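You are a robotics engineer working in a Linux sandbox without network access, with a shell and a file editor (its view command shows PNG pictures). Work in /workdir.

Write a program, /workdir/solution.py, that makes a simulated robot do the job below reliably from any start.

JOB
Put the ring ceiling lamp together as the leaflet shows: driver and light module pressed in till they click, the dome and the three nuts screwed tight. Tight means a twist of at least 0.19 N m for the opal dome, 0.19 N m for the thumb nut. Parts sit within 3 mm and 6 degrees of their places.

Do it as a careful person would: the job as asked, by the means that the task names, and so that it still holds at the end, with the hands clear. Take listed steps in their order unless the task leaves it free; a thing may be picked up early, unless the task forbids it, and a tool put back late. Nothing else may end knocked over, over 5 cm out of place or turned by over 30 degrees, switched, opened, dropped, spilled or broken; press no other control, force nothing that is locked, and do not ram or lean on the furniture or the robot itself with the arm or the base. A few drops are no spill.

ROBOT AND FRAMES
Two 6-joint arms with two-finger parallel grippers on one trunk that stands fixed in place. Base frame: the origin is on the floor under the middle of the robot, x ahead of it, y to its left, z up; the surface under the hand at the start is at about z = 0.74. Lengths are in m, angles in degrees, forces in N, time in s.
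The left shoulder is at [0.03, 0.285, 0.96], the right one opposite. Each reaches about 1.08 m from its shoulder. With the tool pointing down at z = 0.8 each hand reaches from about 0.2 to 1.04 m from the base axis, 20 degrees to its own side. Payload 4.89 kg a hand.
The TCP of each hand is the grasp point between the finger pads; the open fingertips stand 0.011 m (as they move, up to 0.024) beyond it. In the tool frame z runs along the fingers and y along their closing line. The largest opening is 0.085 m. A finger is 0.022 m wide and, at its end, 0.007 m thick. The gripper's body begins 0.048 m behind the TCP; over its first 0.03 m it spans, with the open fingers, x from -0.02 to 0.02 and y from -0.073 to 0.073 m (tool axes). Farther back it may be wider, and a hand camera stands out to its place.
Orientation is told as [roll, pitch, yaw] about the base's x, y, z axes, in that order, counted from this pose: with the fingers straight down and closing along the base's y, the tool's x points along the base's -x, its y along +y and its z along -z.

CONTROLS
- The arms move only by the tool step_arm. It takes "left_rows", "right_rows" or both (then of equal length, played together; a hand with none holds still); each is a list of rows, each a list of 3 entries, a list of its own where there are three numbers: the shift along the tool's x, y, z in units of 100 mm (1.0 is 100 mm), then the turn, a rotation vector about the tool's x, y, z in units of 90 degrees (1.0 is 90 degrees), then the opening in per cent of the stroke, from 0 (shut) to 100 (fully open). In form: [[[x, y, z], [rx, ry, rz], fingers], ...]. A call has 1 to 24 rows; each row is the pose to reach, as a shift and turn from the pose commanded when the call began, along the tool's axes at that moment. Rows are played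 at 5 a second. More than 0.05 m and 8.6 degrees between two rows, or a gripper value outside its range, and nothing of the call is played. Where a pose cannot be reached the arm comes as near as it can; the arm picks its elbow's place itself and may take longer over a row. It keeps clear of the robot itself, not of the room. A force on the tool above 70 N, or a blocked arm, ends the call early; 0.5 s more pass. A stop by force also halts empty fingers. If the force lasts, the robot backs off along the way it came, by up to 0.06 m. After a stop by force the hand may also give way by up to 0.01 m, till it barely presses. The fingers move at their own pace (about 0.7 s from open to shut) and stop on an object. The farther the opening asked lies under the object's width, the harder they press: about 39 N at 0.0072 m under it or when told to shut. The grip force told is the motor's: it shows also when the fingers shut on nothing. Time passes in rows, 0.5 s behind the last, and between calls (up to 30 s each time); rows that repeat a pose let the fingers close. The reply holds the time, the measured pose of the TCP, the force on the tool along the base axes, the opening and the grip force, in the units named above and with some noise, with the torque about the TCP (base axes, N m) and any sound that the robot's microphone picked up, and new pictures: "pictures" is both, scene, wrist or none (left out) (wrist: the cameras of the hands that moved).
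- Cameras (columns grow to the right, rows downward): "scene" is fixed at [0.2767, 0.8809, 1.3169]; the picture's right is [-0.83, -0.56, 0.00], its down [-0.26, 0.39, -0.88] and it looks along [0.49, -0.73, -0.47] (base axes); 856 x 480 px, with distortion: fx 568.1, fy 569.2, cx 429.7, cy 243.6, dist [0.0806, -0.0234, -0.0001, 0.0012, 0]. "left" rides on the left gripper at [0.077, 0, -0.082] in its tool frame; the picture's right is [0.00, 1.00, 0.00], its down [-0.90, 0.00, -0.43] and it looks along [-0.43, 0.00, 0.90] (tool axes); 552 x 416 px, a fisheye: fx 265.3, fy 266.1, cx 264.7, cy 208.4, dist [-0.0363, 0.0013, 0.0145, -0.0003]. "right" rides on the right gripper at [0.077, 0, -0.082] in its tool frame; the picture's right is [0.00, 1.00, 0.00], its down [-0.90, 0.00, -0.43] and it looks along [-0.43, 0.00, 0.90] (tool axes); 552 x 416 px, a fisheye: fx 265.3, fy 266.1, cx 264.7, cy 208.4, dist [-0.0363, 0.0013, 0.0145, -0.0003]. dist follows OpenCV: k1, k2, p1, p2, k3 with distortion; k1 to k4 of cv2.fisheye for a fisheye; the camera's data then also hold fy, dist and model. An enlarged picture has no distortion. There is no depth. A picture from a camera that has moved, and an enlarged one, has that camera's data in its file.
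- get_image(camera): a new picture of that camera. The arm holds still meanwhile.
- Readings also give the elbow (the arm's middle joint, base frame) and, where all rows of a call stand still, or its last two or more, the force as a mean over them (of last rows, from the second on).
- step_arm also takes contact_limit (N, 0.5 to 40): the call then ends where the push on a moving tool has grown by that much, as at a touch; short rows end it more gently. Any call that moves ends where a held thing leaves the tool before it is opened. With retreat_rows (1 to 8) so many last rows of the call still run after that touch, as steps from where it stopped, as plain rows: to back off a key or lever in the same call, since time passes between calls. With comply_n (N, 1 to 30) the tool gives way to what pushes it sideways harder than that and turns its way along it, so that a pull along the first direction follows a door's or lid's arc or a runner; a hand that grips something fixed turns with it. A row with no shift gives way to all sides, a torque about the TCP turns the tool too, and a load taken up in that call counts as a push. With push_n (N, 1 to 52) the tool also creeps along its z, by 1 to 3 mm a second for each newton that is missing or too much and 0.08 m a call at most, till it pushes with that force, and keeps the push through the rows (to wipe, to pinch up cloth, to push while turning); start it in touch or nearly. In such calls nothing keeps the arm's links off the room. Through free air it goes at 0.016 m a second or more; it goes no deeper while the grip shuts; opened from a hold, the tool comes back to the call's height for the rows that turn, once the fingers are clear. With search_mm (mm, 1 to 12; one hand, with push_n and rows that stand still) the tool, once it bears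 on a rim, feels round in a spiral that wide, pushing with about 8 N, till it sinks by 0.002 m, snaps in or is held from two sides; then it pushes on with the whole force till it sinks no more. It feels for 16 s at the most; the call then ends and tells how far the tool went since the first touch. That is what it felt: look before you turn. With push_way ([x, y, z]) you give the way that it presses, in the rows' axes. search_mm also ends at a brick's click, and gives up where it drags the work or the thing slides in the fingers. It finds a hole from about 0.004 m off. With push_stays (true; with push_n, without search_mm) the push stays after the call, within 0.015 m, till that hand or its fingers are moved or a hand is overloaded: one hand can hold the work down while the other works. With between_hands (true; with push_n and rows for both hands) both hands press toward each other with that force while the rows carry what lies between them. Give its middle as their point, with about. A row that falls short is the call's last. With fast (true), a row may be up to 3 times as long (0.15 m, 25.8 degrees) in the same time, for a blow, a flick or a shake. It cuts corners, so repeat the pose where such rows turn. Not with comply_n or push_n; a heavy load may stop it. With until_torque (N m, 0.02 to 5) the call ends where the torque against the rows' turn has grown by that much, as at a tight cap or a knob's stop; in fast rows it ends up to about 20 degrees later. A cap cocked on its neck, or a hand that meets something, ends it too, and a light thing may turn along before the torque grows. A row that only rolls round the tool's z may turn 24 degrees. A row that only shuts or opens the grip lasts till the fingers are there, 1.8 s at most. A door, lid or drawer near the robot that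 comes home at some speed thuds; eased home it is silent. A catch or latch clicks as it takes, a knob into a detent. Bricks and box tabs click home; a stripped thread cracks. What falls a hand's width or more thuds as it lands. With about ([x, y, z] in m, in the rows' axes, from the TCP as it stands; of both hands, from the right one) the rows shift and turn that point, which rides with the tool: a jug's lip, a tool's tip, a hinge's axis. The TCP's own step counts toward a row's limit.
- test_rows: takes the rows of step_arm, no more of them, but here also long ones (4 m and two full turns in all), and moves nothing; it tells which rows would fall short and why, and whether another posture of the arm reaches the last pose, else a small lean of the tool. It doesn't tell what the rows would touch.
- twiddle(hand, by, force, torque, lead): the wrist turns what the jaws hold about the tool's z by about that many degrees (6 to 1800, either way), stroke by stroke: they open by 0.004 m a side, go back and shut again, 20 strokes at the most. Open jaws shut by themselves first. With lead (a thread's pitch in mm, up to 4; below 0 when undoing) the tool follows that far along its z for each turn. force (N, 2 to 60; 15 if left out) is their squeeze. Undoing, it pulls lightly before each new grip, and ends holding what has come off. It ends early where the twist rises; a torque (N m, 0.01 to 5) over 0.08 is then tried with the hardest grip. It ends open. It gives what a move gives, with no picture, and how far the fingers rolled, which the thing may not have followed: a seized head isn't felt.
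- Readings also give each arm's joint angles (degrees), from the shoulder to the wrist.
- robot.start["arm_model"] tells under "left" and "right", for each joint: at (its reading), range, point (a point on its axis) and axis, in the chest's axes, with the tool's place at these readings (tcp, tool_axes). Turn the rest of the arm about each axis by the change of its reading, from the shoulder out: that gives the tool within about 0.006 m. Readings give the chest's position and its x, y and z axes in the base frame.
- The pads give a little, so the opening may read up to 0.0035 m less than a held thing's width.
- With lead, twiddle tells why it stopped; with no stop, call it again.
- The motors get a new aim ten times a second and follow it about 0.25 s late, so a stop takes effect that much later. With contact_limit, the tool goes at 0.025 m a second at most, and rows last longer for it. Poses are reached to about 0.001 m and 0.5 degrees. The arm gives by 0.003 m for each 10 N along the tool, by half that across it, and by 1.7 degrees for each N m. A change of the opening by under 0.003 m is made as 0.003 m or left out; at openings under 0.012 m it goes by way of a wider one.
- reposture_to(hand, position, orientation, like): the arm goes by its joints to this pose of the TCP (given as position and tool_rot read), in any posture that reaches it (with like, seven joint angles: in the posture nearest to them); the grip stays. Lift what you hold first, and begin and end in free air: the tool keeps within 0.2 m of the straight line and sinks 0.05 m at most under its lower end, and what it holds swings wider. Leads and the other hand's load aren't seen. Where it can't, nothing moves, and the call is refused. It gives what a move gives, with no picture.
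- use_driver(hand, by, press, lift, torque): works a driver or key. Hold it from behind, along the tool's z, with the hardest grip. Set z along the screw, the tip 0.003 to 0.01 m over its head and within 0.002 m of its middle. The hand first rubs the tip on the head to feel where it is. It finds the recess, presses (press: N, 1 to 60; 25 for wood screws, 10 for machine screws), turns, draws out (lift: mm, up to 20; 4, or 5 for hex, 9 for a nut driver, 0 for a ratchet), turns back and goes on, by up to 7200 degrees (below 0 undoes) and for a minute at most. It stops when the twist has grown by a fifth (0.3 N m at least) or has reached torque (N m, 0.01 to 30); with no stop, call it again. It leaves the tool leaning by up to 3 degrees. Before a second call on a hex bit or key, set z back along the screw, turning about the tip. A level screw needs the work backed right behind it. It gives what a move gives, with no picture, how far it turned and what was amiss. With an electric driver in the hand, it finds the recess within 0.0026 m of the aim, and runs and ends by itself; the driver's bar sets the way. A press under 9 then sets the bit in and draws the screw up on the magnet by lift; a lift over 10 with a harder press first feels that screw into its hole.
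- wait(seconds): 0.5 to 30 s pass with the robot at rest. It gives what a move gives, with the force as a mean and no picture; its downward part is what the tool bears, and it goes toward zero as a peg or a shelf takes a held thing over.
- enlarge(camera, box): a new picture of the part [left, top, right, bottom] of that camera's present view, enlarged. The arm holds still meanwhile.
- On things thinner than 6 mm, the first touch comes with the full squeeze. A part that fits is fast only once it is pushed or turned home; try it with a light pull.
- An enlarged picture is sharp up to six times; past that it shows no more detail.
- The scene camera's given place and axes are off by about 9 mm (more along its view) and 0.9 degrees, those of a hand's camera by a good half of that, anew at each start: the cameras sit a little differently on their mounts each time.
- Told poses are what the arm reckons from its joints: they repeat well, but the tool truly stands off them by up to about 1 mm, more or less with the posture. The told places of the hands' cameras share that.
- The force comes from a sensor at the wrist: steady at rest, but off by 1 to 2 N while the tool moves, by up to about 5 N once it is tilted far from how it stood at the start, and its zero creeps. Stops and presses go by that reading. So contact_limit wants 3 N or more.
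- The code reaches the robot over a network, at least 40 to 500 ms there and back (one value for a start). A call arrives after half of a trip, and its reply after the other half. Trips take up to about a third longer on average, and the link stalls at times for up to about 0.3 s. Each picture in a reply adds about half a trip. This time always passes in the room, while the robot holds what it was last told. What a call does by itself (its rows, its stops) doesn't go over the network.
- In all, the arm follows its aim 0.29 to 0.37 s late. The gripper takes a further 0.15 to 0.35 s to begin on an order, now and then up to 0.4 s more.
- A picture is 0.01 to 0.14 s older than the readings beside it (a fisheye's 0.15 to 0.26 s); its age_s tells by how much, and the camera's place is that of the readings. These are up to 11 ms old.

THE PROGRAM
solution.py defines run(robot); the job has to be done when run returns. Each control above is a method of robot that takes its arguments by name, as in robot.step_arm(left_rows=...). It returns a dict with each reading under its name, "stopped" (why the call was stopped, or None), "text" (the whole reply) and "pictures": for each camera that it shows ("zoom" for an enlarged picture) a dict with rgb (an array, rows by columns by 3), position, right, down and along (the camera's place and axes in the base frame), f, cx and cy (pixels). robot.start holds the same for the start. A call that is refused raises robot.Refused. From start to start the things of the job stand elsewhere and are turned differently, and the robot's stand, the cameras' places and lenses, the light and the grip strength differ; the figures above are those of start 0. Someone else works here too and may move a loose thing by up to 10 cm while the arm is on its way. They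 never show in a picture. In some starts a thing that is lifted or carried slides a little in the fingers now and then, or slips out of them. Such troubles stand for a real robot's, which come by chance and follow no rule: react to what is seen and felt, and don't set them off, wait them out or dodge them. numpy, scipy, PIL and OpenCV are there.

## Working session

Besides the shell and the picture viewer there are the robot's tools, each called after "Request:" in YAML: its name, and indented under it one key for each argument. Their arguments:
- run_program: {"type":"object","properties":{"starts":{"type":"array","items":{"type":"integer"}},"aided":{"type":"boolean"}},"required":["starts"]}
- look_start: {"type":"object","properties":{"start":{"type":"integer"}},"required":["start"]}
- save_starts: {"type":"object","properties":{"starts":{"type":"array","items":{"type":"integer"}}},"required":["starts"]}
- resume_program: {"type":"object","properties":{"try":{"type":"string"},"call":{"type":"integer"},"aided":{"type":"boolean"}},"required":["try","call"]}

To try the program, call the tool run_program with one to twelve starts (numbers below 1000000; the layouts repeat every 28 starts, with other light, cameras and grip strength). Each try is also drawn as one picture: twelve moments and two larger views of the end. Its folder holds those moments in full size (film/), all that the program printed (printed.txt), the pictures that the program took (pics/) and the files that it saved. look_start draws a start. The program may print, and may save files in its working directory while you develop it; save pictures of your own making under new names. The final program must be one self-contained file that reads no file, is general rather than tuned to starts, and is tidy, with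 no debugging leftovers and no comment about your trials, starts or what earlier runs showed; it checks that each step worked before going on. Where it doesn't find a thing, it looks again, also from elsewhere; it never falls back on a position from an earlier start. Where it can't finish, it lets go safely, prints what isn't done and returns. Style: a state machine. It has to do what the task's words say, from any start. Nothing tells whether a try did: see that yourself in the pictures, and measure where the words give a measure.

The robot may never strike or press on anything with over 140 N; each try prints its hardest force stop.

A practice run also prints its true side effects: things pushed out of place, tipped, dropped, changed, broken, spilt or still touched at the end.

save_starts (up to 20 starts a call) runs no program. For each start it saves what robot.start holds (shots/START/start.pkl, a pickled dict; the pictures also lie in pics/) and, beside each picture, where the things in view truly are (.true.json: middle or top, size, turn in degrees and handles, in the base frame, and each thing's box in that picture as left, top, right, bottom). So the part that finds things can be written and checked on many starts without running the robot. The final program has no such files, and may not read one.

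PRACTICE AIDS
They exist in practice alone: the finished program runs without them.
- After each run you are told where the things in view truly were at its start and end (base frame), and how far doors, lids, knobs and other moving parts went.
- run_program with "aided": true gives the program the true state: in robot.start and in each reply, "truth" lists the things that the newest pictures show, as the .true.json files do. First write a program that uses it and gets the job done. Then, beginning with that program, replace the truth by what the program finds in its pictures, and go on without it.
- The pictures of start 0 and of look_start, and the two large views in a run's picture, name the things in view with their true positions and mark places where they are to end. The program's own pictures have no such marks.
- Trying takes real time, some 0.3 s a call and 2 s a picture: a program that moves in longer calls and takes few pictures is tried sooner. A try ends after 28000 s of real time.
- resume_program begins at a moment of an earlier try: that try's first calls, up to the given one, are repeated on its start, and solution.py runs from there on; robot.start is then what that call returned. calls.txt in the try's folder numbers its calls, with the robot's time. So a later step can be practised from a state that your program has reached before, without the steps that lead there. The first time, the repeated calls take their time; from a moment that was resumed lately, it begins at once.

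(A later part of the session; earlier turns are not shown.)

```bash
cd /workdir; ls; wc -l src/*.py
```

```text
G0.pkl
G0_cam.pkl
ba0.py
ba1.py
build.sh
dev
e1.py
e2.py
e3.py
ed.py
edge0.py
kin.py
lay.py
lib0.py
mo.py
mont.py
off.py
pics
resume.txt
runs
shots
sl.py
solution.py
src
start0
t.py
t2.py
v
vis0.py
  110 src/a_head.py
  375 src/b_shapes.py
  310 src/c_view.py
  167 src/d_find.py
  194 src/e_hand.py
  159 src/f_bench.py
  545 src/g_job.py
 1860 total
```

```bash
cd /workdir; cat src/a_head.py src/b_shapes.py
```

```text
"""Assemble the ring ceiling lamp as its leaflet shows.

The left hand builds the lamp; the right hand brings parts that lie beyond the left one's reach.
Every part is found with the hand cameras, by laying a model of its edges over the picture.
Lengths are in metres and angles in degrees, unless a name says otherwise.
"""
import collections
import enum
import itertools

import cv2
import numpy as np
from scipy import ndimage
from scipy.spatial.transform import Rotation

UP = np.array([0.0, 0.0, 1.0])
DOWN = np.diag([-1.0, 1.0, -1.0])               # the tool's axes with the fingers straight down
CAMERA_AT = np.array([0.077, 0.0, -0.082])      # a hand's camera in its tool frame
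CAMERA_AXES = Rotation.from_euler("y", -25.5, degrees=True).as_matrix() @ np.array(
    [[0.0, -1.0, 0.0], [1.0, 0.0, 0.0], [0.0, 0.0, 1.0]])


# ---------------------------------------------------------------------------------------------
# Poses
# ---------------------------------------------------------------------------------------------

def turn(vector):
    """The rotation matrix of a rotation vector in degrees."""
    return Rotation.from_rotvec(np.array(vector, float), degrees=True).as_matrix()


def turn_of(matrix):
    return Rotation.from_matrix(matrix).as_rotvec(degrees=True)


def spin(angle):
    return turn([0.0, 0.0, angle])


def heading(angle):
    return np.array([np.cos(np.radians(angle)), np.sin(np.radians(angle)), 0.0])


def bearing(vector):
    return float(np.degrees(np.arctan2(vector[1], vector[0])))


def wrap(angle, period=360.0):
    return (angle + period / 2) % period - period / 2


def unit(vectors):
    return vectors / (np.linalg.norm(vectors, axis=-1, keepdims=True) + 1e-12)


def apart(a, b):
    """The level distance between two points."""
    return float(np.hypot(a[0] - b[0], a[1] - b[1]))


def lean_of(axis):
    """The smallest rotation vector that takes the vertical to this axis."""
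    across = np.cross(UP, axis)
    return unit(across) * np.degrees(np.arctan2(np.linalg.norm(across), axis[2]))


def lattice(reach, step, axes=np.eye(3)[:2]):
    """Shifts that cover a square spanned by two axes."""
    line_up = np.arange(-reach, reach + step / 2, step)
    return np.array(list(itertools.product(line_up, line_up))) @ axes


class Pose:
    """A place and a turn; `a @ b` chains two of them."""

    def __init__(self, p=(0.0, 0.0, 0.0), R=None):
        self.p = np.array(p, float)
        self.R = np.eye(3) if R is None else R

    def __matmul__(self, other):
        return Pose(self.R @ other.p + self.p, self.R @ other.R)

    def inverse(self):
        return Pose(-self.p @ self.R, self.R.T)

    def out(self, points):
        return np.asarray(points) @ self.R.T + self.p

    def into(self, points):
        return (np.asarray(points) - self.p) @ self.R

    def shifted(self, by):
        return Pose(self.p + by, self.R)

    def turned(self, vector, about=None):
        """The pose turned by a rotation vector about a point, its own origin if left out."""
        about = self.p if about is None else about
        return Pose(about + turn(vector) @ (self.p - about), turn(vector) @ self.R)

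    def at_height(self, z):
        return Pose([self.p[0], self.p[1], z], self.R)

    @property
    def tilt(self):
        return float(np.linalg.norm(lean_of(self.R[:, 2])))

    @property
    def yaw(self):
        return bearing((turn(-lean_of(self.R[:, 2])) @ self.R)[:, 0])


# ---------------------------------------------------------------------------------------------
# The parts' shapes. Each has its origin in the middle of its foot.
# ---------------------------------------------------------------------------------------------

GREY, BRASS, ANY = 0, 1, 2      # what changes at an edge: brightness, yellowness or either
NEAR, FAR, ALL = 1, -1, 0       # the half of a circle that makes an edge, seen from the camera

STUD_CIRCLE, STUD_RADIUS, STUD_TOP = 0.0662, 0.003, 0.112
STUD_ANGLES = (90.0, 210.0, 330.0)
STUDS = [STUD_CIRCLE * heading(angle) for angle in STUD_ANGLES]
WINDOWS = range(30, 360, 60)    # the hand's yaws at which its knuckles pass between the studs
MIDDLE = np.zeros(3)
PAD = 0.004                     # how far behind the fingertips a grip's place lies


def edge_rows(points, tangents, outward, channel, sign, keyed):
    """Edge points as rows: point, tangent, outward direction, channel, sign, keyed.

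    The sign tells whether the channel rises (1) or falls (-1) outward, or either (0).
    Keyed edges are those that tell how the part is turned about its axis.
    """
    count = len(points)
    return np.c_[points, np.broadcast_to(tangents, (count, 3)), np.broadcast_to(outward, (count, 3)),
                 np.tile([channel, sign, keyed], (count, 1))]


def circle(eye, centre, radius, z, count, half, channel, sign):
    angles = (np.arange(count) + 0.5) * 2 * np.pi / count
    outward = np.c_[np.cos(angles), np.sin(angles), np.zeros(count)]
    points = centre + radius * outward + z * UP
    rows = edge_rows(points, np.cross(UP, outward), outward, channel, sign, centre.any())
    return rows if half == ALL else rows[half * np.sum(unit(eye - points) * outward, 1) > 0.03]


def flanks(eye, centre, radius, low, high, count, channel, sign):
    """The two sides of an upright cylinder."""
    spread = np.degrees(np.arccos(min(radius / max(apart(eye, centre), 1e-6), 1.0)))
    rows = []
    for side in (1, -1):
        outward = heading(bearing(eye - centre) + side * spread)
        points = centre + radius * outward + np.linspace(low, high, count)[:, None] * UP
        rows.append(edge_rows(points, UP, outward, channel, sign, centre.any()))
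    return np.vstack(rows)[:2 * count * (apart(eye, centre) > 0.2 * (eye[2] - high) + radius)]


def line(start, end, outward, count, channel, sign):
    return edge_rows(np.linspace(start, end, count), unit(np.subtract(end, start)), outward, channel, sign, True)


def outline(eye, cloud, count, channel, sign):
    """The outline of the convex body that a cloud of points spans."""
    middle = cloud.mean(0)
    seen = (cloud - eye) @ turn(lean_of(unit(middle - eye)))
    flat = (seen[:, :2] / seen[:, 2:]).astype(np.float32)
    order = cv2.convexHull(flat, returnPoints=False)[:, 0]
    order = np.r_[order, order[0]]
    run = np.r_[0, np.cumsum(np.linalg.norm(np.diff(flat[order], axis=0), axis=1))]
    stops = (np.arange(count) + 0.5) * run[-1] / count
    k = np.searchsorted(run, stops) - 1
    chords = cloud[order[k + 1]] - cloud[order[k]]
    points = cloud[order[k]] + chords * ((stops - run[k]) / (run[k + 1] - run[k]))[:, None]
    return edge_rows(points, unit(chords), unit(points - middle), channel, sign, False)


def lathe(profile, sides=48):
    angles = np.arange(sides) * 2 * np.pi / sides
    return np.vstack([np.c_[r * np.cos(angles), r * np.sin(angles), np.full(sides, z)] for r, z in profile])


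class Shape:
    """What the eye and the hand need to know of a part.

    tubes: upright tubes that enclose it; blinds: those that can hide its own edges;
    width: where it is gripped; tips: how high above its foot the fingertips go then;
    slack: how much wider the fingers open to let go of it in the lamp;
    period: the least turn about its axis after which it looks the same, 0 if it is round;
    face: the height at which most of it shows from above; frame: the part's own pose in this shape's frame.
    """
    name, radius, height, width, tips, period = "", 0.0, 0.0, 0.0, 0.0, 0.0
    colour, face, slack, blinds, frame = GREY, 0.012, 0.011, (), Pose()

    @property
    def part(self):
        """The same part standing upright."""
        return self

    @property
    def wheel(self):
        """Whether it is one of the large round parts."""
        return self.radius > 0.05

    @property
    def tubes(self):
        return [(MIDDLE, -1.0, self.radius, 0.0, self.height)]

    def pinches(self, final):
        """The place, the hand's yaw and the width of each way to take it. Only `final` ones fit into the lamp."""
        return [(MIDDLE, yaw, self.width) for yaw in range(0, 360, 15)]

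    def grips(self, final, lean):
        """The same with the tool leaning either way about its closing line: pads' place, yaw, tilt and width."""
        tips = self.tips if final else min(self.tips, 0.008) + 0.01 * np.sin(np.radians(lean))
        return [(place + (tips + PAD * np.cos(np.radians(lean))) * UP, yaw, tilt, width)
                for place, yaw, width in self.pinches(final) for tilt in {lean, -lean}]

    def bounds(self, margin):
        return lathe([(self.radius + margin, 0.0), (self.radius + margin, self.height)], 12)


class Canopy(Shape):
    name, radius, height, period = "canopy", 0.0852, STUD_TOP, 360.0
    inner, floor, wall, boss, face = 0.0811, 0.005, 0.027, 0.0069, 0.014
    blinds = [(MIDDLE, inner, radius, 0.0, wall)] + [(stud, -1.0, 0.0069, 0.0, 0.0273) for stud in STUDS] + [
        (stud, -1.0, STUD_RADIUS, 0.0, STUD_TOP - 0.002) for stud in STUDS]
    tubes = [(MIDDLE, -1.0, radius, 0.0, 0.012)] + blinds

    def edges(self, eye):
        rows = [circle(eye, MIDDLE, self.radius, self.wall, 70, FAR, GREY, 1),
                circle(eye, MIDDLE, self.radius, 0.0, 70, NEAR, GREY, 1),
                circle(eye, MIDDLE, self.inner, self.wall, 70, NEAR, GREY, -1),
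                circle(eye, MIDDLE, self.inner, self.floor, 70, FAR, GREY, -1)]
        for stud in STUDS:
            rows += [flanks(eye, stud, self.boss, 0.008, 0.024, 4, GREY, 1),
                     circle(eye, stud, self.boss, self.floor, 12, NEAR, GREY, 1),
                     circle(eye, stud, self.boss, 0.0273, 12, FAR, GREY, 1)]
        for x, (wall, sign) in itertools.product((1, -1), ((0.0, 1), (0.0028, -1))):
            end, side = x * (0.0337 + wall), 0.0166 + wall
            rows.append(line((end, -0.012, 0.0116), (end, 0.012, 0.0116), (x, 0, 0), 5, GREY, sign))
            rows += [line((x * 0.018, y * side, 0.0116), (x * 0.03, y * side, 0.0116), (0, y, 0), 3, GREY, sign)
                     for y in (1, -1)]
        return np.vstack(rows + [Studs(0.04).edges(eye)])


class Studs(Shape):
    """The canopy's studs, from the height at which they are bare."""
    name, period = "studs", 120.0
    tip = lathe([(STUD_RADIUS, STUD_TOP - 0.004), (STUD_RADIUS, STUD_TOP - 0.0016), (0.0018, STUD_TOP)], 24)

    def __init__(self, bare, studs=STUDS):
        self.bare, self.studs = bare, studs

    def edges(self, eye):
        rows = []
        for stud in self.studs:
            tip = outline(eye, self.tip + stud, 20, ANY, 0)
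            count = int(6 + 120 * (STUD_TOP - self.bare))
            rows += [flanks(eye, stud, STUD_RADIUS, self.bare + 0.001, STUD_TOP - 0.002, count, ANY, 0),
                     tip[tip[:, 2] > STUD_TOP - 0.0017]]
        rows = np.vstack(rows)
        rows[:, -1] = 1
        return rows


class Driver(Shape):
    name, radius, height, width, tips, period = "driver", 0.036, 0.0202, 0.066, 0.009, 180.0
    cloud = np.vstack([0.002 * lathe([(np.cos(t), np.sin(t)) for t in np.linspace(-1.5, 1.5, 5)], 12) + corner
                       for corner in itertools.product((-0.031, 0.031), (-0.014, 0.014), (0.002, 0.0182))])
    tubes = [(np.array([x, 0.0, 0.0]), -1.0, 0.02, 0.0, 0.0202) for x in (-0.019, 0.0, 0.019)]

    def pinches(self, final):
        return [(MIDDLE, yaw, self.width if yaw % 180 else 0.032) for yaw in range(90, 361, 180 if final else 90)]

    def edges(self, eye):
        rows = outline(eye, self.cloud, 90, ANY, 0)
        rows[:, -1] = 1
        return rows


class Plate(Shape):
    name, radius, height, width, tips, period = "cover plate", 0.0852, 0.0165, 0.0492, 0.0037, 120.0
    thickness, bore, face = 0.0034, 0.0204, 0.002
    blinds = [(MIDDLE, bore, width / 2, thickness, height)]
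    tubes = [(MIDDLE, -1.0, radius, 0.0, thickness)] + blinds

    def pinches(self, final):
        return [(MIDDLE, yaw, self.width) for yaw in WINDOWS] if final else super().pinches(final)

    def edges(self, eye):
        return np.vstack([circle(eye, MIDDLE, self.radius, self.thickness, 80, FAR, GREY, 1),
                          circle(eye, MIDDLE, self.radius, 0.0, 80, NEAR, GREY, 1),
                          circle(eye, MIDDLE, self.width / 2, self.height, 36, ALL, BRASS, -1),
                          circle(eye, MIDDLE, self.bore, self.height, 36, ALL, BRASS, 1)]
                         + [circle(eye, hole, 0.0036, self.thickness, 20, NEAR, GREY, -1) for hole in STUDS]
                         + [circle(eye, hole, 0.0036, 0.0, 14, FAR, GREY, -1) for hole in STUDS])


class Module(Shape):
    name, radius, height, width, tips = "light module", 0.02, 0.0234, 0.04, 0.015
    cloud = lathe([(0.0195, 0.0), (0.02, 0.0005), (0.02, 0.022), (0.019, 0.023)])

    def edges(self, eye):
        rows = [outline(eye, self.cloud, 60, ANY, 0)]
        if eye[2] > self.height:
            rows += [circle(eye, MIDDLE, 0.00905, self.height, 36, ALL, BRASS, -1),
                     circle(eye, MIDDLE, 0.01705, 0.023, 20, ALL, GREY, 0)]
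        return np.vstack(rows)


class Dome(Shape):
    name, radius, height, width, tips, slack = "dome", 0.0292, 0.04, 0.058, 0.016, 0.006
    cloud = lathe([(0.0293, 0.0), (0.0292, 0.026), (0.0286, 0.0276), (0.0267, 0.0302), (0.0237, 0.0333),
                   (0.0197, 0.0362), (0.012, 0.0388), (0.002, 0.04)])

    def edges(self, eye):
        return outline(eye, self.cloud, 90, ANY, 0)


class Ring(Shape):
    height, width, tips, period = 0.0273, 0.011, 0.008, 120.0
    boss, boss_top, foot, face = 0.0077, 0.0218, 0.004, 0.018

    def __init__(self, name, radius):
        self.name, self.radius = name, radius
        self.inner, self.outer = radius - 0.0108, radius - 0.0018
        self.blinds = [(MIDDLE, self.inner, self.outer, self.foot, self.height)] + [
            (stud, 0.0036, self.boss, 0.0, self.boss_top) for stud in STUDS]

    @property
    def tubes(self):
        spokes = [(r * heading(angle), -1.0, 0.004, 0.011, 0.02) for angle in STUD_ANGLES
                  for r in np.arange(0.076, self.inner, 0.007)]
        return [(MIDDLE, self.inner, self.radius, self.foot, self.height)] + self.blinds[1:] + spokes

    def pinches(self, final):
        angles = [stud + 60 + aside for stud in STUD_ANGLES for aside in (-24, 0, 24)]
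        return [((self.radius - 0.0054) * heading(angle), angle + side, self.width)
                for angle in angles for side in (90, -90)]

    def edges(self, eye):
        rows = [circle(eye, MIDDLE, self.outer, self.height, 110, FAR, GREY, 1),
                circle(eye, MIDDLE, self.outer, self.height - 0.0016, 110, NEAR, GREY, 1),
                circle(eye, MIDDLE, self.inner, self.height, 110, NEAR, GREY, -1)]
        for stud in STUDS:
            rows += [flanks(eye, stud, self.boss, 0.003, 0.019, 5, GREY, 1),
                     circle(eye, stud, self.boss, 0.0, 18, NEAR, GREY, 1),
                     circle(eye, stud, self.boss, self.boss_top, 18, FAR, GREY, 1),
                     circle(eye, stud, 0.0036, self.boss_top, 12, ALL, GREY, 1)]
        return np.vstack(rows)


class Sleeve(Shape):
    name, radius, height, width, tips = "sleeve", 0.009, 0.026, 0.018, 0.008
    colour = BRASS
    cloud = lathe([(0.0086, 0.0), (0.00895, 0.0004), (0.00895, 0.0256), (0.0086, 0.026)], 32)

    def edges(self, eye):
        rows = [outline(eye, self.cloud, 60, BRASS, -1)]
        if not 0 < eye[2] < self.height:
            rows.append(circle(eye, MIDDLE, 0.00365, self.height * (eye[2] > 0), 20, ALL, GREY, 1))
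        return np.vstack(rows)


class Nut(Shape):
    name, radius, height, width, tips, period = "nut", 0.0125, 0.018, 0.025, 0.005, 30.0
    colour = BRASS
    boss = lathe([(0.009, 0.0), (0.009, 0.0042)], 32)
    head = lathe([(0.0126, 0.0042), (0.0126, 0.0148), (0.008, 0.017), (0.001, 0.018)], 12)
    cloud = np.vstack([boss, head])

    def edges(self, eye):
        rows = [circle(eye, MIDDLE, 0.004, 0.0, 30, ALL, GREY, 0)] * bool(unit(eye)[2] < -0.5)
        for cloud, count, other in ((self.head, 72, (MIDDLE, -1.0, 0.009, 0.0, 0.0042)),
                                    (self.boss, 48, (MIDDLE, -1.0, 0.0124, 0.0042, 0.0148))):
            own = outline(eye, cloud, count, BRASS, -1)
            rows.append(own[~behind_tubes(own[:, :3] + 0.03 * unit(own[:, :3] - eye), eye, [other], 0.0003)])
        return np.vstack(rows)


class Tipped(Shape):
    """A small part that has toppled about this shape's y axis: onto its side, or on over onto its head."""
    tips = 0.008
    leans = {0: -38, 180: 52}       # by the hand's yaw; the side with the camera can lean less
    clear = 0.0135                  # the least height of a grip's place at these leans

    def __init__(self, righted):
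        self.righted, part = righted, righted.part
        on_side = righted is part
        axes = turn([0.0, -90.0, 0.0]) @ (spin(90.0 * (part is DRIVER)) if on_side else righted.frame.R)
        low, high = (part.cloud @ axes.T).min(0), (part.cloud @ axes.T).max(0)
        self.frame = Pose(-(low + high) / 2, axes).at_height(-low[2])
        self.cloud = self.frame.out(part.cloud)
        self.name = part.name + (" on its side" if on_side else " on its head")
        self.colour, self.width = part.colour, part.width
        self.radius, self.height = np.linalg.norm(self.cloud[:, :2], axis=1).max(), high[2] - low[2]
        self.period = (180.0 if part is SLEEVE else 360.0) if on_side else part.period
        self.hinges = np.arange(0.0, 360.0, self.period or 30.0)

    @property
    def part(self):
        return self.righted.part

    def edges(self, eye):
        rows = self.part.edges(self.frame.into(eye))
        return np.c_[self.frame.out(rows[:, :3]), rows[:, 3:6] @ self.frame.R.T, rows[:, 6:9] @ self.frame.R.T,
                     rows[:, 9:]]

    def grips(self, final, lean):
        """From a `final` grip the hand can give the part a quarter turn and set it down again."""
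        place = [min(self.cloud[:, 0].max() - self.clear, 0.0), 0.0, max(self.height / 2, self.clear)]
        return [(spin(hinge) @ place, hinge + yaw, tilt, self.width) for hinge in self.hinges
                for yaw in self.leans for tilt in ([self.leans[yaw]] if final else {lean, -lean})]

    def turned_up(self, held):
        """The pose in the tool frame of the righted shape, for a final grip with this pose of the tipped one."""
        hinge = 30 * round(bearing(held.R[2]) / 30)
        return held @ Pose(R=spin(hinge)) @ self.frame @ self.righted.frame.inverse()


CANOPY, DRIVER, PLATE, MODULE, DOME, SLEEVE, NUT = Canopy(), Driver(), Plate(), Module(), Dome(), Sleeve(), Nut()
SMALL_RING, LARGE_RING = Ring("small ring", 0.1), Ring("large ring", 0.13)
ON_SIDE = [Tipped(part) for part in (DRIVER, MODULE, DOME, NUT, SLEEVE)]
TIPPED = ON_SIDE + [Tipped(shape) for shape in ON_SIDE if shape.part is not SLEEVE]


# ---------------------------------------------------------------------------------------------
# The leaflet's steps
# ---------------------------------------------------------------------------------------------

class Step:
    """A part's seat in the canopy's frame, and how it gets there.

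    mouth, rest, seat: the heights of its foot where something begins to guide it, where it stops
    by itself and where it is home; yaws: how the hand may stand there, for a part whose own turn
    makes no difference; thread, torque: how far and how hard (N m) it is screwed in.
    """

    def __init__(self, shape, mouth, rest, seat, at=MIDDLE, yaws=(), thread=0.0, torque=0.0):
        self.shape, self.mouth, self.rest, self.yaws = shape, mouth, rest, yaws
        self.thread, self.torque = thread, torque
        self.seat = Pose(at + seat * UP)
        self.clicks = rest > seat and not thread


TIGHT = 0.19        # N m, for the dome and for a nut
STEPS = [Step(DRIVER, 0.0117, 0.0072, 0.0052),
         Step(PLATE, STUD_TOP, 0.0277, 0.0277),
         Step(MODULE, 0.0442, 0.0377, 0.0317, yaws=WINDOWS),
         Step(DOME, 0.0442, 0.038, 0.034, yaws=WINDOWS, thread=540.0, torque=TIGHT + 0.06),
         Step(SMALL_RING, STUD_TOP, 0.0316, 0.0316),
         *[Step(SLEEVE, STUD_TOP, 0.054, 0.054, stud, yaws=(angle, angle + 180))
           for stud, angle in zip(STUDS, STUD_ANGLES)],
         Step(LARGE_RING, STUD_TOP, 0.08, 0.08),
         *[Step(NUT, STUD_TOP, 0.108, 0.102, stud, range(0, 360, 15), 2160.0, TIGHT + 0.01) for stud in STUDS]]


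class Lamp(Shape):
    """The canopy with the parts of these steps on it."""
    name, height, period = "lamp", STUD_TOP, 360.0

    def __init__(self, steps):
        self.parts = [(CANOPY, MIDDLE)] + [(step.shape, step.seat.p) for step in steps]
        self.radius = max(shape.radius for shape, _ in self.parts)
        tops = [at[2] + (shape.boss_top if isinstance(shape, Ring) else shape.height)
                for shape, at in self.parts if shape in (SMALL_RING, SLEEVE, LARGE_RING)]
        capped = [at for shape, at in self.parts if shape is NUT]
        self.studs = Studs(max(tops + [0.035]), [stud for stud in STUDS if all(apart(stud, at) for at in capped)])

    def tubes_of(self, parts):
        return [(centre + at * [1, 1, 0], inner, outer, low + at[2], high + at[2])
                for shape, at in parts for centre, inner, outer, low, high in shape.tubes]

    @property
    def tubes(self):
        return self.tubes_of(self.parts)

    def edges(self, eye):
        rows = []
        for index, (shape, at) in enumerate(self.parts):
            own = shape.edges(eye - at)
            own = own[~behind_tubes(own[:, :3], eye - at, shape.blinds, -0.0004)]
            own[:, :3] += at
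            others = self.tubes_of(self.parts[:index] + self.parts[index + 1:])
            rows.append(own[~behind_tubes(own[:, :3], eye, others, 0.0004)])
        return np.vstack(rows)
```

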